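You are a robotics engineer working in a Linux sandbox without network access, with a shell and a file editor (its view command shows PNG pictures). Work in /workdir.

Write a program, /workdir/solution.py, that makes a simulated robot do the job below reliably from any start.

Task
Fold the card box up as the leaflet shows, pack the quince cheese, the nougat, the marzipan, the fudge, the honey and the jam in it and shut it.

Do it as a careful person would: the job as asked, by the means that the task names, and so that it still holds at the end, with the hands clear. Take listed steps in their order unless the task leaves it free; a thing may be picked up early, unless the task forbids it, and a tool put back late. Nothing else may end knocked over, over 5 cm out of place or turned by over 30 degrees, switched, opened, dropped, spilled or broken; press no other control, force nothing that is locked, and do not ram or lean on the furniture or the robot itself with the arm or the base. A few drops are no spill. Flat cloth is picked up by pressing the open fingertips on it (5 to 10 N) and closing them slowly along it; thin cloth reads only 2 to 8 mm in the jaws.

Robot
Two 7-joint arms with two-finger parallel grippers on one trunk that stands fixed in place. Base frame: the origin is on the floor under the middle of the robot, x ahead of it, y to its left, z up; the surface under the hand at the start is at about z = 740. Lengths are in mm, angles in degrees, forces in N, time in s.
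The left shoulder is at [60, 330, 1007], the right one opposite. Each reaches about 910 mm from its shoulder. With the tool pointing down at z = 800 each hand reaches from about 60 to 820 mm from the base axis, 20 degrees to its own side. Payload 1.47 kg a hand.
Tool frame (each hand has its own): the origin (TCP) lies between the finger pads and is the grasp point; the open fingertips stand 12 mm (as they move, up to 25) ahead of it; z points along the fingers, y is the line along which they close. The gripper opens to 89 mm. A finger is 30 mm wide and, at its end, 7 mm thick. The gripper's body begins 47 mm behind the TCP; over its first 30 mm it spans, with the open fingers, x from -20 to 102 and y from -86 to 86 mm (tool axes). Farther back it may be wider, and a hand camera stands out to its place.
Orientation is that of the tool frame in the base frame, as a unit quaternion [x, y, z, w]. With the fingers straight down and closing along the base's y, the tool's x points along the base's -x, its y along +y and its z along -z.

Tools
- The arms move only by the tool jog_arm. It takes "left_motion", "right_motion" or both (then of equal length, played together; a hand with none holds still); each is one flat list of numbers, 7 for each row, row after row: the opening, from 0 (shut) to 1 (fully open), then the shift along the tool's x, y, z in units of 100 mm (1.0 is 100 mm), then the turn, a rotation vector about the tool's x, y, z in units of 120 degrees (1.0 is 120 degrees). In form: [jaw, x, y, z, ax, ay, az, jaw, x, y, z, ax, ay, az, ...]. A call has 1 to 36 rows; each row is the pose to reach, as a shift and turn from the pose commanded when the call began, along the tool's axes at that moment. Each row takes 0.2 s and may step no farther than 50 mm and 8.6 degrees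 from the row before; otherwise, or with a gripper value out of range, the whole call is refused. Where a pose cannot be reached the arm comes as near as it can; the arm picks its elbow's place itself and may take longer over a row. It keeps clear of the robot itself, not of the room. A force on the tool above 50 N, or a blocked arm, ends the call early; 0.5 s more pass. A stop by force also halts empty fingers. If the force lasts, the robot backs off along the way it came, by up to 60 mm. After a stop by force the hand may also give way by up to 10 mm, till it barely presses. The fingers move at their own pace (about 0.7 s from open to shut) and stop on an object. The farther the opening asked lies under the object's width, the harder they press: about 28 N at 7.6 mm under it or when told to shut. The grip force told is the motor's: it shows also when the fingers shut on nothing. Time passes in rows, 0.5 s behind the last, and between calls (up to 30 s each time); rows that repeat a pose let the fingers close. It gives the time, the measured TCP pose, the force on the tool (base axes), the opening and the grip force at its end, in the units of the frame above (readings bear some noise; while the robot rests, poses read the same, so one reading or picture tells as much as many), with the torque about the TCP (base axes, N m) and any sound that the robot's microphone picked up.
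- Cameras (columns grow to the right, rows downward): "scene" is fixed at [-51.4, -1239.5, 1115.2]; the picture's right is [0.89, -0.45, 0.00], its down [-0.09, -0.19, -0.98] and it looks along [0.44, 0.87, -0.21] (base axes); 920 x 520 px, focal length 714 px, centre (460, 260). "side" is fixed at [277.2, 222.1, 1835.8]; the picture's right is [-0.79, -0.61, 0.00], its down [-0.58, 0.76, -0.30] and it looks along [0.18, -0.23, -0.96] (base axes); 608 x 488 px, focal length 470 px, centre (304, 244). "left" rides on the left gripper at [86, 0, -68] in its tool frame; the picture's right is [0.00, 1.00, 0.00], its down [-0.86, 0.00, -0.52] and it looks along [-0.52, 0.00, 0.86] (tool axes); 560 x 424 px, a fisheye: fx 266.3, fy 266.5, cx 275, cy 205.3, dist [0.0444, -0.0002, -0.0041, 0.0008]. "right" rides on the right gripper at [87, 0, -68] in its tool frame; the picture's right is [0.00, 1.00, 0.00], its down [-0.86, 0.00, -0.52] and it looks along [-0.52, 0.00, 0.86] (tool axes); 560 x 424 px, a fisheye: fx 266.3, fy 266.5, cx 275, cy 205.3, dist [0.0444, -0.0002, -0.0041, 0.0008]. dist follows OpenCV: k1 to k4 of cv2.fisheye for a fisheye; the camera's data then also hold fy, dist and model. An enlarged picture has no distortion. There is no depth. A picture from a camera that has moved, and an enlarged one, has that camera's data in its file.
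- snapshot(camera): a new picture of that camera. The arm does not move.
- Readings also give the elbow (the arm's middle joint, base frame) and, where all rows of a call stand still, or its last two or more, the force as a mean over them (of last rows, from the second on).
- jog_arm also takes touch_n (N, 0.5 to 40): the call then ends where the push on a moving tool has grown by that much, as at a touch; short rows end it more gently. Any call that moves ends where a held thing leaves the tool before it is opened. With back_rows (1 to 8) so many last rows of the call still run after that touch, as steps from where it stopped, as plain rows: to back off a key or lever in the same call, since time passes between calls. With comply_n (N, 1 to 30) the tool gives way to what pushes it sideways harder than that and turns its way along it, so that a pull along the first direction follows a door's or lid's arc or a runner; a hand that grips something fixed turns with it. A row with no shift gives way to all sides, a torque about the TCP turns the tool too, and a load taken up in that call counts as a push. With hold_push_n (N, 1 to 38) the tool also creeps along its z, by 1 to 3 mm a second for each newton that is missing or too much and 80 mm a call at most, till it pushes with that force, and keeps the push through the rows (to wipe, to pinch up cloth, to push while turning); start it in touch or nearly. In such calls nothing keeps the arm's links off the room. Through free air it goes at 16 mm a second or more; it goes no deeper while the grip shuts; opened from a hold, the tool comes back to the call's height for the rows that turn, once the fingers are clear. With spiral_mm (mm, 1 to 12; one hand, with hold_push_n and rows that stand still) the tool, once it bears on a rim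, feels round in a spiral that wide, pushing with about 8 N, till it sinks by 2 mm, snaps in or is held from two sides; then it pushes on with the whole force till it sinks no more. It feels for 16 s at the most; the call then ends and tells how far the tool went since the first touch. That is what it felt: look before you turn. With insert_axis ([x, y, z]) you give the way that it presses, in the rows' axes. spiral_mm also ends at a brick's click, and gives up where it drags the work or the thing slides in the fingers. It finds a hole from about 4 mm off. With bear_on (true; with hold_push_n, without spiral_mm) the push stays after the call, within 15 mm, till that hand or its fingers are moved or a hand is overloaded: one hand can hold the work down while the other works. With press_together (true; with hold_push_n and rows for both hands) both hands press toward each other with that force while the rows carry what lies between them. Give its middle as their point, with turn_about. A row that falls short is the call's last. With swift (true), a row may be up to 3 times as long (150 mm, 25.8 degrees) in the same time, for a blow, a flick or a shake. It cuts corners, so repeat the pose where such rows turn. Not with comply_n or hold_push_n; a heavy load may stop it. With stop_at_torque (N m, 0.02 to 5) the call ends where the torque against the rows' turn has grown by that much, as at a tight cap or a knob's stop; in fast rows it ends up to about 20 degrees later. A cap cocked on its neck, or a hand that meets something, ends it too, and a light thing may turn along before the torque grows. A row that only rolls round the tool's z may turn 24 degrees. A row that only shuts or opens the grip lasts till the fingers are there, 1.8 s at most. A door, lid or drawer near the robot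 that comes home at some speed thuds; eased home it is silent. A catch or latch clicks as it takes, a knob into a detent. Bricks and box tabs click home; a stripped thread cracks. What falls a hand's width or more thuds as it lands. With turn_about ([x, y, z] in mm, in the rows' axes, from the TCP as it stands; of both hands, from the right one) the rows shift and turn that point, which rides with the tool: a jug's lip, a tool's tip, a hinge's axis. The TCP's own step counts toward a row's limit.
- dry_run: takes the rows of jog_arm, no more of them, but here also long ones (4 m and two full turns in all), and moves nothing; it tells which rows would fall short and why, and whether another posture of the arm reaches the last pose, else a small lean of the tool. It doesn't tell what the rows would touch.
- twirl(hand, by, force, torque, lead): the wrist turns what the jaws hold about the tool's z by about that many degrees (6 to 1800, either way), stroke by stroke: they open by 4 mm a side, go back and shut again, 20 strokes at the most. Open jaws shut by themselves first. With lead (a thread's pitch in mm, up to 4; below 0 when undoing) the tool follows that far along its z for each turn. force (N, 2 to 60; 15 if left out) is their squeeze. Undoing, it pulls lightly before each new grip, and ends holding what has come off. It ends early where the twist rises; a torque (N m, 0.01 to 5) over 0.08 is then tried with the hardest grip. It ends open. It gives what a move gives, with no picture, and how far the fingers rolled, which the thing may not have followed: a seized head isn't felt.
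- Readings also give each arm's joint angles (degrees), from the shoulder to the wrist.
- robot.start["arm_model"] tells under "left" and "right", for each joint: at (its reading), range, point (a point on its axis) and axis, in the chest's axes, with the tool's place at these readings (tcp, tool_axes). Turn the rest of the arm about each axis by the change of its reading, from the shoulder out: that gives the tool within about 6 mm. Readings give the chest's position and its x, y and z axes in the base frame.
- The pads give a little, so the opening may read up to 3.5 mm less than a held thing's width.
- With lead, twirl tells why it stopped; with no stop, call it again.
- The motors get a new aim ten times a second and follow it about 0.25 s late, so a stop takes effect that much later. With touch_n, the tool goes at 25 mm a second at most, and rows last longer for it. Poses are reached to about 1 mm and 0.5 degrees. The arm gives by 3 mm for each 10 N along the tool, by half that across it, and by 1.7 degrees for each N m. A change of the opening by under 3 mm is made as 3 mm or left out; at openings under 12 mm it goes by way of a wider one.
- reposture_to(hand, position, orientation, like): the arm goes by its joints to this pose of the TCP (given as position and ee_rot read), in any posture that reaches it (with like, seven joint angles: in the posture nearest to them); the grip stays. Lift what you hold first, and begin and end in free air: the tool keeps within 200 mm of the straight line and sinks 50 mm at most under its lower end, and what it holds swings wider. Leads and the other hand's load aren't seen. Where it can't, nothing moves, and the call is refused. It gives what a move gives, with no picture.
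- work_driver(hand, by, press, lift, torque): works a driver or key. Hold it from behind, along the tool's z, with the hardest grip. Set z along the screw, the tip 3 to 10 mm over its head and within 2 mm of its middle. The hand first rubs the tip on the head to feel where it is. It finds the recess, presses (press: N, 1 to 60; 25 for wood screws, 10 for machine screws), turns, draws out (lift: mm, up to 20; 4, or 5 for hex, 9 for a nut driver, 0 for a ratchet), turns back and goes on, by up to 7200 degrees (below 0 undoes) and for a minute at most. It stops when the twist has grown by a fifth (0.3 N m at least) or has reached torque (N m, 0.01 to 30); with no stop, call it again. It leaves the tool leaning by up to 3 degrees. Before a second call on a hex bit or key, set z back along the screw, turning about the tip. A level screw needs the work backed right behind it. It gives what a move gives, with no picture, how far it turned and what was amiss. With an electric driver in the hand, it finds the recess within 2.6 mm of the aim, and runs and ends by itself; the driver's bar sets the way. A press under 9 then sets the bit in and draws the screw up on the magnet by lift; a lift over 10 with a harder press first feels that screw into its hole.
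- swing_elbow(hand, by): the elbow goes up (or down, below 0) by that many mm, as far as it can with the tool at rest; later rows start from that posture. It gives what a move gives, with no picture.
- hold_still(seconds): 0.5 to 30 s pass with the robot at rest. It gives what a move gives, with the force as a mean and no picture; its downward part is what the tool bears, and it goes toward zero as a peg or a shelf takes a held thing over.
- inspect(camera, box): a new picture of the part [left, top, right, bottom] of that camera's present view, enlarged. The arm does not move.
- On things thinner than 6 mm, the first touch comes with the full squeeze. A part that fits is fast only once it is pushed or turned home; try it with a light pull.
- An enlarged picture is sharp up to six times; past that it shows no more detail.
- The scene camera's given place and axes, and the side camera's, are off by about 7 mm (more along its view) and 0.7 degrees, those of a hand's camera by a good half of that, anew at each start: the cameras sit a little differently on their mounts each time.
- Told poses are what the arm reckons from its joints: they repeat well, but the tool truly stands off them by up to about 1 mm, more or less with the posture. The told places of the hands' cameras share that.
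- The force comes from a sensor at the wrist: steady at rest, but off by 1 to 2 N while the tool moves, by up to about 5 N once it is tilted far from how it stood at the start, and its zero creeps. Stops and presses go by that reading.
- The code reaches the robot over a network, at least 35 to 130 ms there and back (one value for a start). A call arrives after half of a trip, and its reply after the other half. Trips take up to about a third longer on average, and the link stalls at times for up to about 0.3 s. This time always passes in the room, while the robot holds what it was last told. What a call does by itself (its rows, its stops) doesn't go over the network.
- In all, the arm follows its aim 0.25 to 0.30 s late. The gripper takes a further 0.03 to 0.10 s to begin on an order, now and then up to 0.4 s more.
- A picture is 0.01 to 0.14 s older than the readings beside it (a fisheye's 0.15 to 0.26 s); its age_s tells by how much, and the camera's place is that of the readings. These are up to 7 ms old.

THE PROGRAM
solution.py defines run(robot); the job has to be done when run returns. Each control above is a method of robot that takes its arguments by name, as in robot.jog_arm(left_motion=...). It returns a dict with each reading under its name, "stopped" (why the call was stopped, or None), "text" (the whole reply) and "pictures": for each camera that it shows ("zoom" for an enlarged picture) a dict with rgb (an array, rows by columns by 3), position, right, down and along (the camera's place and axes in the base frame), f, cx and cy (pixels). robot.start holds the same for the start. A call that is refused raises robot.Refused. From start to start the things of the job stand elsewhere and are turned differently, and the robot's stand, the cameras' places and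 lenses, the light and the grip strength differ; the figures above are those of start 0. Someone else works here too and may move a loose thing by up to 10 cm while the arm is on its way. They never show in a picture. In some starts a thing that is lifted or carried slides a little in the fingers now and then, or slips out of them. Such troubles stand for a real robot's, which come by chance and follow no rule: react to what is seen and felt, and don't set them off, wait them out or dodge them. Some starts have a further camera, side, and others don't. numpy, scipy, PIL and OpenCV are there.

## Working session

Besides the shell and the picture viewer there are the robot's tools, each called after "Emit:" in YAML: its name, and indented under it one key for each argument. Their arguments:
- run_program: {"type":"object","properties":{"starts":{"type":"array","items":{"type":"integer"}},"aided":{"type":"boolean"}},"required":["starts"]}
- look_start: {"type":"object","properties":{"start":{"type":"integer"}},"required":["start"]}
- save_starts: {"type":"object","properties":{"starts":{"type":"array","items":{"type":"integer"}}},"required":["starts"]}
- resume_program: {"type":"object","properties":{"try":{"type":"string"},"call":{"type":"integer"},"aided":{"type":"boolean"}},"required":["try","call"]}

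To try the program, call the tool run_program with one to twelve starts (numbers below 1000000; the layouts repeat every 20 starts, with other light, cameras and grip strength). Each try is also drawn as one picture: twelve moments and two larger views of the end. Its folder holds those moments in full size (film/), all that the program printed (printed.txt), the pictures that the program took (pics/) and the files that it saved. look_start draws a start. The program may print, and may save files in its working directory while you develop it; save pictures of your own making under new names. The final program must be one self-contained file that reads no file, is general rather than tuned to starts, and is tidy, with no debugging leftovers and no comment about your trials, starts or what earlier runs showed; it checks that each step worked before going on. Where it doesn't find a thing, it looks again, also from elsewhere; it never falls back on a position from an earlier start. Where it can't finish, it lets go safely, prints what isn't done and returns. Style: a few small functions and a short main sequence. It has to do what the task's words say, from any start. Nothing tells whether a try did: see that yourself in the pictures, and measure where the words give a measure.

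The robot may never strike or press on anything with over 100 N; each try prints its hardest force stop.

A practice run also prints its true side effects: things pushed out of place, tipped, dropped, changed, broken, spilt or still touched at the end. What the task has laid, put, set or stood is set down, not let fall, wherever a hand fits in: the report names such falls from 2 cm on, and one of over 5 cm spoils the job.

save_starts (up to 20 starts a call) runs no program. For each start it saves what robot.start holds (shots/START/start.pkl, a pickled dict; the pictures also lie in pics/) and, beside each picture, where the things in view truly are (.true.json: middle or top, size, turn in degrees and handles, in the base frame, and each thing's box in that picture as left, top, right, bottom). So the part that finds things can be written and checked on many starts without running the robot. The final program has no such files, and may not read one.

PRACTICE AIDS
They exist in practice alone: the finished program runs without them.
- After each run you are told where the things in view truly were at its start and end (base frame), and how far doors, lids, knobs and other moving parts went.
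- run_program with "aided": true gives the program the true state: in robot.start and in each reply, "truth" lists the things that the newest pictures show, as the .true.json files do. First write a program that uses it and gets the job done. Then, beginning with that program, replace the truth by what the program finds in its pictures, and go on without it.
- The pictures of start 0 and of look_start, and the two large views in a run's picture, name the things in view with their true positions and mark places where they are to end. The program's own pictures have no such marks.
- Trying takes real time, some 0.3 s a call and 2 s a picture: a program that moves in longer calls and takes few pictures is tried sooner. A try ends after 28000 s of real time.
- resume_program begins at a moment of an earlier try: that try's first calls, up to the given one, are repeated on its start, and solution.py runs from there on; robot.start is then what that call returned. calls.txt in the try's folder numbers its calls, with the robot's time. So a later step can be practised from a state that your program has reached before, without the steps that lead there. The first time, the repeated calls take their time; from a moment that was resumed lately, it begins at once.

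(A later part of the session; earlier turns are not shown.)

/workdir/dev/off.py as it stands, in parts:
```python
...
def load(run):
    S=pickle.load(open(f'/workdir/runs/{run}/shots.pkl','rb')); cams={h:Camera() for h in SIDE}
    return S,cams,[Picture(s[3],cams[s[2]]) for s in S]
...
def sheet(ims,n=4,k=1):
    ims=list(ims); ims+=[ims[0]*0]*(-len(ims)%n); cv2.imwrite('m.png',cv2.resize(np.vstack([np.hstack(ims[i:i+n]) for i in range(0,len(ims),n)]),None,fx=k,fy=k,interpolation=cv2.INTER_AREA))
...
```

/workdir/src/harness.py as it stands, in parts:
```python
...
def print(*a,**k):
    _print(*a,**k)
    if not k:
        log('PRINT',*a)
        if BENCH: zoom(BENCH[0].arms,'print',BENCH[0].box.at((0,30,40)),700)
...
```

```bash
cd /workdir; dev/lg 063 . 170
```

```text
#1 take_front:705 T | (418,17)y-1 fw=90 iw=95 Lfe=90 Ls=90 Rbe=94 Rfe=90 Rs=90 wt=84 | L:w0 R:w0 
#2 take_front:706 | (418,17)y-2  | L:w0 R:w10 
#3 take_front:709 | (418,17)y-2  | L:w0 R:w10 
#4 slide_box:714 | (428,-110)y0  | L:w0 R:w10 
LOOK #11 0.96 box(429.2,-111.0,740.2)y0.0 err(-0.2,-0.0) Rbe=93 Lbe=90
#12 pin_down:724 T | (429,-111)y0 Lbe=93 | L:w0 R:w0 
#14 pin_down:726 | (429,-111)y0  | L:w0 R:e(-1,-1,-2)F(0,0,15)w0 
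#20 lift:774 | (429,-111)y0  | L:e(-3,0,-1)F(18,1,0)w64 R:F(-12,1,30)w0 
#21 lift:782 | (429,-110)y0 Rw=70 | L:e(4,1,5)F(9,3,9)w62 R:F(-3,0,30)w0 
#22 fold_wing:893 | (429,-110)y0 Rw=115 | L:e(-3,0,0)F(3,2,4)w61 R:F(-4,-1,31)w0 
#23 fold_wing:894 W | (429,-110)y0  | L:e(-4,-1,-1)F(3,1,3)w61 R:F(-4,0,29)w0 
#24 fold_wing:895 | (429,-110)y0 Rw=63 | L:w60 R:F(0,0,29)w0 
LOOK #33 0.95 box(429.6,-110.8,740.2)y0.2 err(-0.6,-0.2) Rbe=96 Lbe=92 Rw=63
#36 pin_down:726 | (429,-111)y0  | L:w0 R:e(-1,-1,-2)F(0,0,15)w0 
#42 lift:774 | (429,-111)y0  | L:e(2,-1,-1)F(-19,1,6)w64 R:F(12,0,30)w0 D30 
#43 lift:782 | (428,-110)y0 Lw=76 | L:e(1,1,4)F(-10,7,19)w63 R:F(5,1,30)w0 D25 
#44 fold_wing:893 | (428,-110)y0 Lw=112 | L:e(2,0,0)F(-4,2,3)w61 R:F(4,1,30)w0 D26 
#45 fold_wing:894 W | (428,-110)y0  | L:e(2,0,0)F(-4,1,3)w61 R:F(4,1,30)w0 D26 
#46 fold_wing:895 | (428,-110)y0 Lw=62 | L:w60 R:F(2,1,29)w0 
LOOK #55 0.95 box(427.6,-111.6,740.2)y-0.3 err(-0.6,0.6) Rbe=97 Lbe=95 Rw=64 Lw=62
#58 pin_down:726 | (427,-111)y0  | L:w0 R:e(-1,0,-2)F(0,1,14)w0 
#64 lift:774 | (427,-111)y0  | L:e(0,-3,0)F(2,21,0)w64 R:F(1,-13,31)w0 
#65 lift:782 | (427,-111)y0 flap=73 | L:e(0,2,5)F(-4,10,15)w63 R:F(0,-3,33)w0 
#66 fold_flap:908 | (427,-111)y0 flap=105 | L:e(0,-4,2)F(1,2,4)w62 R:F(0,-3,33)w0 
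#67 fold_flap:909 | (427,-111)y0 flap=34 | L:w60 R:F(-1,-1,32)w0 
#68 fold_flap:910 | (427,-111)y0 flap=41 | L:w60 R:F(0,-1,32)w0 
#69 fold_flap:912 | (427,-111)y0  | L:w0 R:F(0,0,32)w0 
#70 fold_flap:913 | (427,-111)y0 flap=163 | L:e(0,-1,-1)F(1,1,2)w0 R:F(-1,-1,33)w0 
#71 fold_flap:914 W | (427,-111)y0  | L:e(0,-1,-1)F(2,1,2)w0 R:F(0,-1,33)w0 
#72 fold_flap:915 | (427,-111)y0 flap=97 | L:w0 R:F(0,-1,33)w0 
LOOK #80 0.95 box(427.2,-111.6,740.2)y-0.3 err(-1.2,-0.4) Rbe=97 Lbe=96 Rw=64 Lw=62 flap=142/97
#81 take_front:705 T | (426,-112)y0  | L:w0 R:w0 
#82 take_front:706 | (426,-112)y0 wt=86 | L:w0 R:w10 
#83 take_front:709 | (426,-112)y0  | L:w0 R:F(0,0,13)w10 
#84 raise_lid:932 T | (426,-112)y0  | L:w0 R:F(1,1,14)w10 
#85 raise_lid:933 | (426,-112)y0  | L:w3 R:F(1,1,13)w10 
#86 raise_lid:936 | (426,-111)y0 TILT1 lid=13 flap=95 | L:e(1,1,2)F(0,2,0)w3 R:F(0,1,12)w10 
#87 raise_lid:937 W | (426,-111)y0 TILT1  | L:e(1,1,1)F(1,1,-1)w3 R:F(0,0,14)w10 
#88 raise_lid:938 | (426,-111)y0 lid=-1 flap=97 | L:w40 R:F(1,1,11)w10 
#89 raise_lid:941 | (426,-111)y0  | L:w86 R:F(0,1,12)w10 
#90 raise_lid:942 | (426,-111)y0 TILT1 lid=19 | L:F(0,2,1)w86 R:F(1,0,12)w10 
#91 raise_lid:945 W | (426,-112)y0 TILT1  | L:F(0,2,0)w86 R:F(1,0,12)w10 
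#92 raise_lid:946 | (426,-112)y0  | L:w60 R:F(1,0,13)w10 
#95 rest:576 | (426,-112)y0 iw=94 | L:w0 R:F(1,0,12)w10 
#98 rest:576 | (425,-112)y0 lid=6 | L:w0 R:w0 
LOOK #102 0.92 box(426.0,-110.7,740.2)y-0.2 err(-1.0,-1.3) Rbe=99 Lbe=98 Rw=63/63 Lw=62 flap=101/97 bw=42 lid=4/6
#103 take_front:705 T | (425,-112)y0  | L:w0 R:w0 
#104 take_front:706 | (425,-111)y0 wt=88 | L:w0 R:w10 
#105 take_front:709 | (425,-111)y0  | L:w0 R:w10 
#106 slide_box:714 | (378,21)y-90  | L:w0 R:w10 
#107 rest:575 | (377,20)y-90 iw=91 | L:w0 R:w24 
LOOK #113 0.85 box(377.7,20.2,740.2)y-89.8 err(0.2,-0.7) Rbe=99/94 Lbe=98/93 Rw=62/63 Lw=62/61 flap=124/97 bw=37 lid=6
SWEETS #119  qui(315,450)y48e(-1,-1)+2
#124 carry:1066 | (377,20)y-90 bw=37 | L:w44 R:w0 
LOOK #135 0.85 box(377.6,20.0,740.2)y-89.9 err(0.0,-0.6) Rbe=95/94 Lbe=96/93 Rw=61/63 Lw=73/61 flap=121 bw=37 lid=7
SWEETS #139  nou(455,439)y148e(0,0)+0
LOOK #155 0.85 box(377.6,20.2,740.2)y-89.9 err(0.2,-0.6) Rbe=96/94 Lbe=96/93 Rw=59/63 Lw=72/61 flap=126 bw=37 lid=7
SWEETS #159  mar(619,451)y8e(-2,0)+2
#164 carry:1066 | (377,20)y-90  | L:w26 R:w0  8 (left hand): the held thing left the tool; the comman
PRINT Interrupted:  8 (left hand): the held thing left the tool; the commanded pose is now the measured one
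LOOK #173 0.85 box(377.6,19.9,740.2)y-89.9 err(-0.1,-0.6) Rbe=96/94 Lbe=95/93 Rw=59/63 Lw=73/61 flap=141 bw=37 lid=7
SWEETS #177  mar(559,398)y148e(-2,1)-2
SWEETS #180  mar(558,399)y148e(-1,0)-2
#185 carry:1066 | (377,20)y-90  | L:w26 R:w0  19 (left hand): the held thing left the tool; the comma
PRINT Interrupted:  19 (left hand): the held thing left the tool; the commanded pose is now the measured one
LOOK #194 0.82 box(377.4,20.1,740.2)y-89.9 err(0.1,-0.4) Rbe=96/94 Lbe=95/93 Rw=60/63 Lw=73/61 flap=144 bw=36 lid=8
SWEETS #198  mar(382,243)y24e(-1,-1)+2
SWEETS #201  mar(381,242)y24e(0,0)+2
LOOK #217 0.84 box(377.6,20.1,740.2)y-89.9 err(0.1,-0.6) Rbe=95/94 Lbe=95/93 Rw=59/63 Lw=73/61 flap=144 bw=37 lid=6
SWEETS #221  fud(297,-304)y80e(-1,1)+2
PRINT Interrupted: the fudge was not gripped squarely
LOOK #233 0.82 box(377.7,20.1,740.2)y-89.9 err(0.1,-0.7) Rbe=97/94 Lbe=95/93 Rw=60/63 Lw=75/61 flap=142 bw=37 lid=7
SWEETS #237  fud(285,-375)y84e(-3,0)+1
SWEETS #240  fud(284,-376)y84e(-2,1)+1
PRINT Interrupted: the fudge slipped out
LOOK #254 0.63 box(377.5,19.6,740.2)y-89.7 err(-0.4,-0.5) Rbe=95/94 Lbe=95/93 Rw=60/63 Lw=72/61 flap=137 bw=37 lid=6
SWEETS #257 
SWEETS #260 
#261 rest:575 | (377,20)y-90  | L:w0 R:w56  heard: thud
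SWEETS #297  qui(421,-35)y0e(0,-1)+0 jam(659,-302)y0e(-3,-1) hon(455,-295)y0e(-3,0) fud(322,-388)y88e(-1,0)-1 nou(414,83)y0e(1,-1)+0 mar(417,29)y0e(-1,0)+0
SWEETS #301  fud(322,-388)y88e(-1,0)-1
#306 carry:1066 | (377,20)y-90  | L:w0 R:w40  9 (right hand): the held thing left the tool; the comma
PRINT Interrupted:  9 (right hand): the held thing left the tool; the commanded pose is now the measured one
LOOK #315 0.84 box(377.7,20.3,740.2)y-89.8 err(0.3,-0.7) Rbe=95/94 Lbe=95/93 Rw=61/63 Lw=73/61 flap=136 bw=37 lid=7
SWEETS #319  fud(333,-318)y116e(-2,0)+2
SWEETS #322  fud(332,-318)y116e(-1,0)+2
PRINT Interrupted: the fudge was not gripped squarely
LOOK #334 0.65 box(377.4,19.4,740.2)y-89.7 err(-0.6,-0.4) Rbe=95/94 Lbe=92/93 Rw=60/63 Lw=72/61 flap=137 bw=37 lid=7
SWEETS #337 
SWEETS #340 
#341 rest:575 | (377,20)y-90  | L:w0 R:w56  heard: thud
SWEETS #377  qui(422,-35)y0e(-1,-1)+0 jam(658,-301)y0e(-2,-2) hon(456,-294)y0e(-4,-1) fud(332,-318)y116e(-1,0)+0 nou(415,82)y0e(0,0)+0 mar(416,29)y0e(0,0)+0
SWEETS #381  fud(332,-318)y116e(-1,0)+0
PRINT Interrupted: the fudge slipped out
LOOK #396 0.65 box(377.1,19.3,740.2)y-89.7 err(-0.7,-0.1) Rbe=94/94 Lbe=90/93 Rw=60/63 Lw=71/61 flap=137 bw=37 lid=7
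SWEETS #399  hon(453,-294)y0e(-1,-1)
LOOK #415 0.84 box(377.5,20.2,740.2)y-89.9 err(0.2,-0.5) Rbe=97/94 Lbe=95/93 Rw=61/63 Lw=75/61 flap=127 bw=37 lid=6
SWEETS #419  jam(658,-304)y0e(-2,0)
LOOK #435 0.85 box(377.6,20.2,740.2)y-89.9 err(0.2,-0.6) Rbe=96/94 Lbe=95/93 Rw=61/63 Lw=73/61 flap=139 bw=37 lid=7
#436 shut_lid:1207 T | (377,20)y-90  | L:w0 R:w0 
#437 shut_lid:1207 T | (377,20)y-90  | L:w0 R:w0 
#438 shut_lid:1208 | (377,20)y-90  | L:w55 R:w55 
#439 shut_lid:1209 | (377,20)y-90  | L:w55 R:w55 
#440 shut_lid:1210 | (379,20)y-90 TILT1 bw=79 Lw=98 lid=9 Rw=99 | L:e(0,3,0)F(1,6,-1)w38 R:e(1,-2,0)F(0,-4,0)w36 
#441 shut_lid:1212 | (378,20)y-90 Lw=101 lid=72 Rw=101 | L:e(0,2,1)F(1,6,0)w40 R:e(0,-2,1)F(-1,-5,2)w41 
#442 shut_lid:1214 | (378,20)y-90 Lw=90 Rw=89 | L:w67 R:w67 
#443 shut_lid:1215 | (366,20)y-90 lid=89 | L:w75 R:w76 
#444 shut_lid:1216 | (366,20)y-90  | L:w74 R:w76 
LOOK #454 0.96 box(366.4,20.5,740.2)y-89.8 err(0.5,-0.4) Rbe=96/94 Lbe=95/93 Rw=90/88 Lw=90/88 flap=139 bw=91 lid=89/89
```

```bash
cd /workdir; sed -n '/^LOOK #217/,/^LOOK #415/p' runs/063_start11/log.txt | grep -v tour | sed -E 's/ \| \([0-9,]*\)y-90  \|//' | grep -v -E "rest:57[56] T" | cut -c1-130; grep -E "^#|right_position|right_gripper" runs/063_start11/full.txt | paste -sd' ' | sed 's/#/\n#/g; s/right_//g' | sed -n '222,228p;241,248p' | cut -c1-150
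```

```text
LOOK #217 0.84 box(377.6,20.1,740.2)y-89.9 err(0.1,-0.6) Rbe=95/94 Lbe=95/93 Rw=59/63 Lw=73/61 flap=144 bw=37 lid=6
#219 t893 sight:1038 L:w0 R:w40 
#219 t893 sight:1038 T L:w0 R:w40 
SWEETS #221  fud(297,-304)y80e(-1,1)+2
#222 t897 pick:1052 L:w0 R:w60 
#223 t898 pick:1053 L:w0 R:w60 
#224 t900 pick:1055 L:w0 R:w40 
PRINT Interrupted: the fudge was not gripped squarely
#227 t901 rest:575 L:w0 R:w40 
#229 t907 rest:576 L:w0 R:w0 
LOOK #233 0.82 box(377.7,20.1,740.2)y-89.9 err(0.1,-0.7) Rbe=97/94 Lbe=95/93 Rw=60/63 Lw=75/61 flap=142 bw=37 lid=7
#235 t915 sight:1038 L:w0 R:w40 
#235 t915 sight:1038 T L:w0 R:w40 
SWEETS #237  fud(285,-375)y84e(-3,0)+1
#238 t919 sight:1038 T L:w0 R:w40 
SWEETS #240  fud(284,-376)y84e(-2,1)+1
#241 t922 pick:1052 L:w0 R:w60 
#242 t924 pick:1053 L:w0 R:w60 
#243 t925 pick:1055 L:w0 R:w43 
#244 t927 carry:1066 L:w0 R:w43 
#245 t929 carry:1066 L:w0 R:w43 
PRINT Interrupted: the fudge slipped out
#248 t931 rest:575 L:w0 R:w43 
#250 t936 rest:576 L:w0 R:w42 
LOOK #254 0.63 box(377.5,19.6,740.2)y-89.7 err(-0.4,-0.5) Rbe=95/94 Lbe=95/93 Rw=60/63 Lw=72/61 flap=137 bw=37 lid=6
#255 t944 sight:1038 T L:w0 R:w42 
SWEETS #257 
#258 t951 sight:1038 T L:w0 R:w42 
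SWEETS #260 
#261 t955 rest:575 L:w0 R:w56  heard: thud
#263 t961 rest:576 L:w0 R:w0 
#279 t982 rest:575 L:w0 R:w0 
#296 t1007 rest:575 L:w0 R:w0 
SWEETS #297  qui(421,-35)y0e(0,-1)+0 jam(659,-302)y0e(-3,-1) hon(455,-295)y0e(-3,-0) fud(322,-388)y88e(-1,0)-1 nou(414,83)y0e(1,-1
#299 t1026 sight:1038 L:w0 R:w40 
#299 t1026 sight:1038 T L:w0 R:w40 
SWEETS #301  fud(322,-388)y88e(-1,0)-1
#302 t1029 pick:1052 L:w0 R:w60 
#303 t1031 pick:1053 L:w0 R:w60 
#304 t1032 pick:1055 L:w0 R:w43 
#305 t1033 carry:1066 L:w0 R:w43 
#306 t1035 carry:1066 L:w0 R:w40 stopped in row 9 (right hand): the held thing left the tool; the comma
PRINT Interrupted: stopped in row 9 (right hand): the held thing left the tool; the commanded pose is now the measured one
#309 t1037 rest:575 L:w0 R:w40 
#311 t1043 rest:576 L:w0 R:w0 
LOOK #315 0.84 box(377.7,20.3,740.2)y-89.8 err(0.3,-0.7) Rbe=95/94 Lbe=95/93 Rw=61/63 Lw=73/61 flap=136 bw=37 lid=7
#317 t1051 sight:1038 L:w0 R:w40 
#317 t1051 sight:1038 T L:w0 R:w40 
SWEETS #319  fud(333,-318)y116e(-2,0)+2
#320 t1055 sight:1038 T L:w0 R:w40 
SWEETS #322  fud(332,-318)y116e(-1,0)+2
#323 t1059 pick:1052 L:w0 R:w60 
#324 t1060 pick:1053 L:w0 R:w60 
#325 t1062 pick:1055 L:w0 R:w43 
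PRINT Interrupted: the fudge was not gripped squarely
#328 t1064 rest:575 L:w0 R:w43 
#330 t1069 rest:576 L:w0 R:w42 
LOOK #334 0.65 box(377.4,19.4,740.2)y-89.7 err(-0.6,-0.4) Rbe=95/94 Lbe=92/93 Rw=60/63 Lw=72/61 flap=137 bw=37 lid=7
#335 t1077 sight:1038 T L:w0 R:w42 
SWEETS #337 
#338 t1084 sight:1038 T L:w0 R:w42 
SWEETS #340 
#341 t1088 rest:575 L:w0 R:w56  heard: thud
#343 t1094 rest:576 L:w0 R:w0 
#359 t1117 rest:575 L:w0 R:w0 
#376 t1142 rest:575 L:w0 R:w0 
SWEETS #377  qui(422,-35)y0e(-1,-1)+0 jam(658,-301)y0e(-2,-2) hon(456,-294)y0e(-4,-1) fud(332,-318)y116e(-1,0)+0 nou(415,82)y0e(0,
#379 t1162 sight:1038 L:w0 R:w40 
#379 t1162 sight:1038 T L:w0 R:w40 
SWEETS #381  fud(332,-318)y116e(-1,0)+0
#382 t1170 pick:1052 L:w0 R:w60 
#383 t1171 pick:1053 L:w0 R:w60 
#384 t1173 pick:1055 L:w0 R:w43 
#385 t1174 carry:1066 L:w0 R:w43 
#386 t1179 carry:1066 L:w0 R:w43 
#387 t1180 carry:1066 L:w0 R:w43 
PRINT Interrupted: the fudge slipped out
#390 t1182 rest:575 L:w0 R:w43 
#392 t1188 rest:576 L:w0 R:w42 
LOOK #396 0.65 box(377.1,19.3,740.2)y-89.7 err(-0.7,-0.1) Rbe=94/94 Lbe=90/93 Rw=60/63 Lw=71/61 flap=137 bw=37 lid=7
#397 t1196 sight:1038 T L:w0 R:w42 
SWEETS #399  hon(453,-294)y0e(-1,-1)
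#400 t1200 pick:1052 L:w0 R:w64 
#401 t1201 pick:1053 L:w0 R:w64 
#402 t1203 pick:1055 L:w0 R:w48 
#403 t1204 carry:1066 L:w0 R:w48 
#404 t1208 carry:1066 L:w0 R:w48 
#405 t1209 carry:1066 L:w0 R:w48 
#406 t1211 set_down:1077 L:w0 R:w48 stopped in row 1 (right hand): the force on the tool changed by as muc
#407 t1213 set_down:1080 L:w0 R:w54 
#408 t1215 put_in:1121 L:w0 R:w54 
#409 t1216 rest:575 L:w0 R:w54 
#411 t1223 rest:576 L:w0 R:w0 
LOOK #415 0.84 box(377.5,20.2,740.2)y-89.9 err(0.2,-0.5) Rbe=97/94 Lbe=95/93 Rw=61/63 Lw=75/61 flap=127 bw=37 lid=6
#221 snapshot taken 
#222 jog_arm time_s: 896.9 position: [296.8, -303.9, 792.3] gripper_width: 60.5 gripper_force: 0.1 
#223 jog_arm time_s: 898.4 position: [296.8, -303.7, 769.3] gripper_width: 60.5 gripper_force: 0.0 
#224 jog_arm time_s: 899.8 position: [296.9, -303.8, 772.9] gripper_width: 40.3 gripper_force: 0.1 
#225 snapshot taken 
#226 inspect 2.59 times; it has an f, cx and cy of its own 
#227 jog_arm time_s: 901.4 position: [296.4, -303.3, 889.6] gripper_width: 40.3 gripper_force: 0.0 
#240 snapshot taken 
#241 jog_arm time_s: 922.5 position: [283.5, -383.8, 792.2] gripper_width: 60.1 gripper_force: 0.0 
#242 jog_arm time_s: 924.0 position: [283.5, -383.7, 768.4] gripper_width: 60.1 gripper_force: 0.1 
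#243 jog_arm time_s: 925.4 position: [283.1, -385.2, 771.7] gripper_width: 43.2 gripper_force: 8.2 
#244 jog_arm time_s: 927.2 position: [282.6, -384.1, 802.5] gripper_width: 43.2 gripper_force: 8.1 
#245 jog_arm time_s: 929.2 position: [320.6, -381.9, 802.5] gripper_width: 43.2 gripper_force: 8.0 
#246 snapshot taken 
#247 inspect 2.59 times; it has an f, cx and cy of its own 
```

View /workdir/runs/063_start11/film.png

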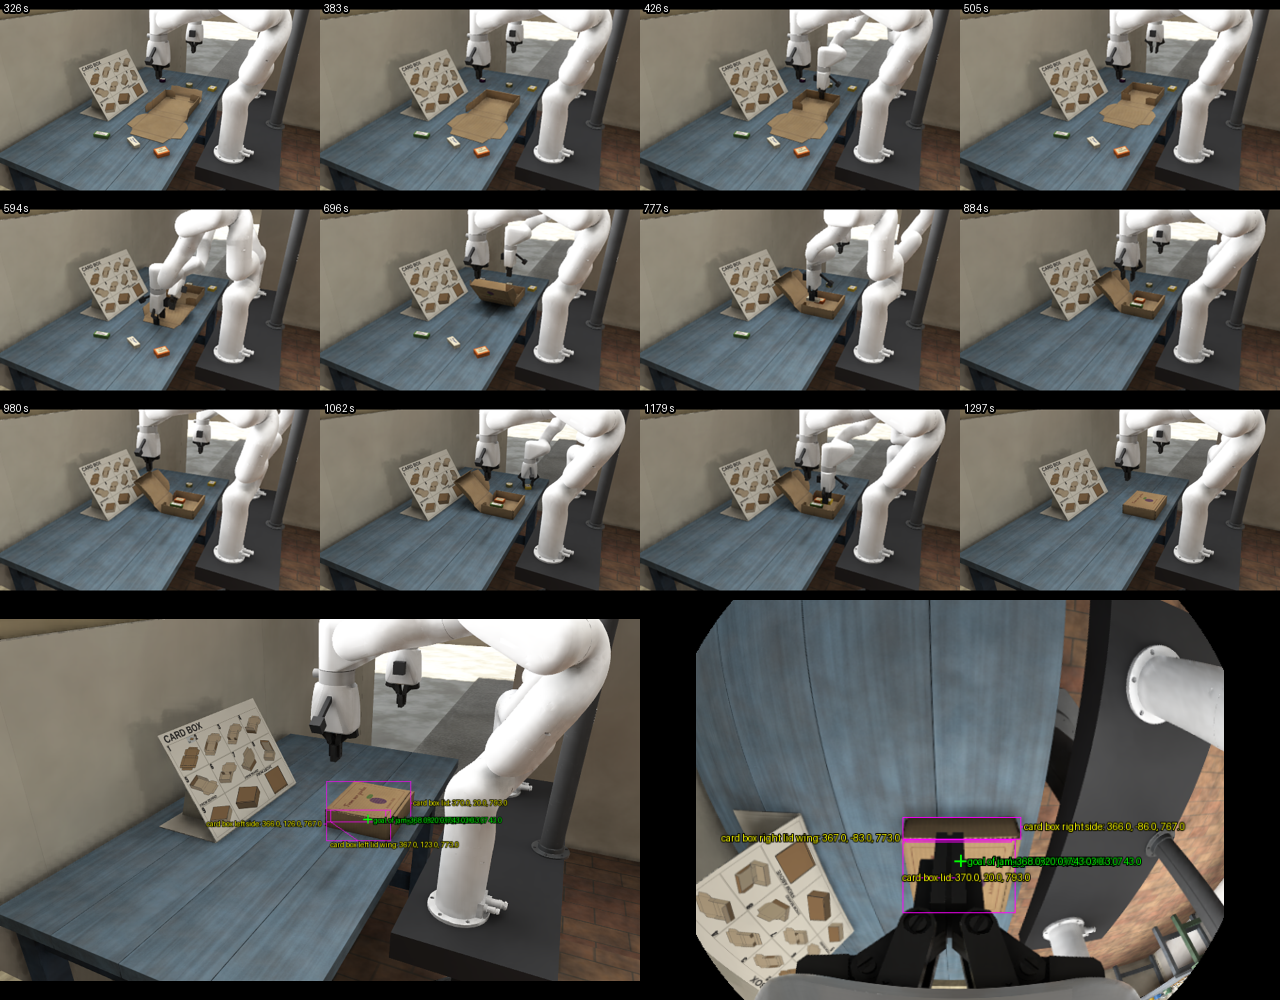

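```bash
cd /workdir; ls runs/063_start11/film | tr '\n' ' '; cat > tmp/t10.py <<'E'
exec(open('/workdir/dev/off.py').read())
S=pickle.load(open('/workdir/runs/063_start11/shots.pkl','rb'))
print([(s[0],s[1],s[2]) for s in S[-8:]])
ims=[cv2.resize(s[3]['rgb'][110:380,100:460,::-1],None,fx=1.5,fy=1.5) for s in (S[-4],S[-3],S[-2],S[-1])]
sheet(ims,2)
E
python3 tmp/t10.py
```

```text
00_326s.png 01_383s.png 02_426s.png 03_505s.png 04_594s.png 05_696s.png 06_777s.png 07_884s.png 08_980s.png 09_1062s.png 10_1179s.png 11_1297s.png [(399, 'sight:1039', 'right'), (413, 'look:637', 'left'), (415, 'look:637', 'right'), (419, 'sight:1039', 'right'), (433, 'look:637', 'left'), (435, 'look:637', 'right'), (452, 'look:637', 'left'), (454, 'look:637', 'right')]
```

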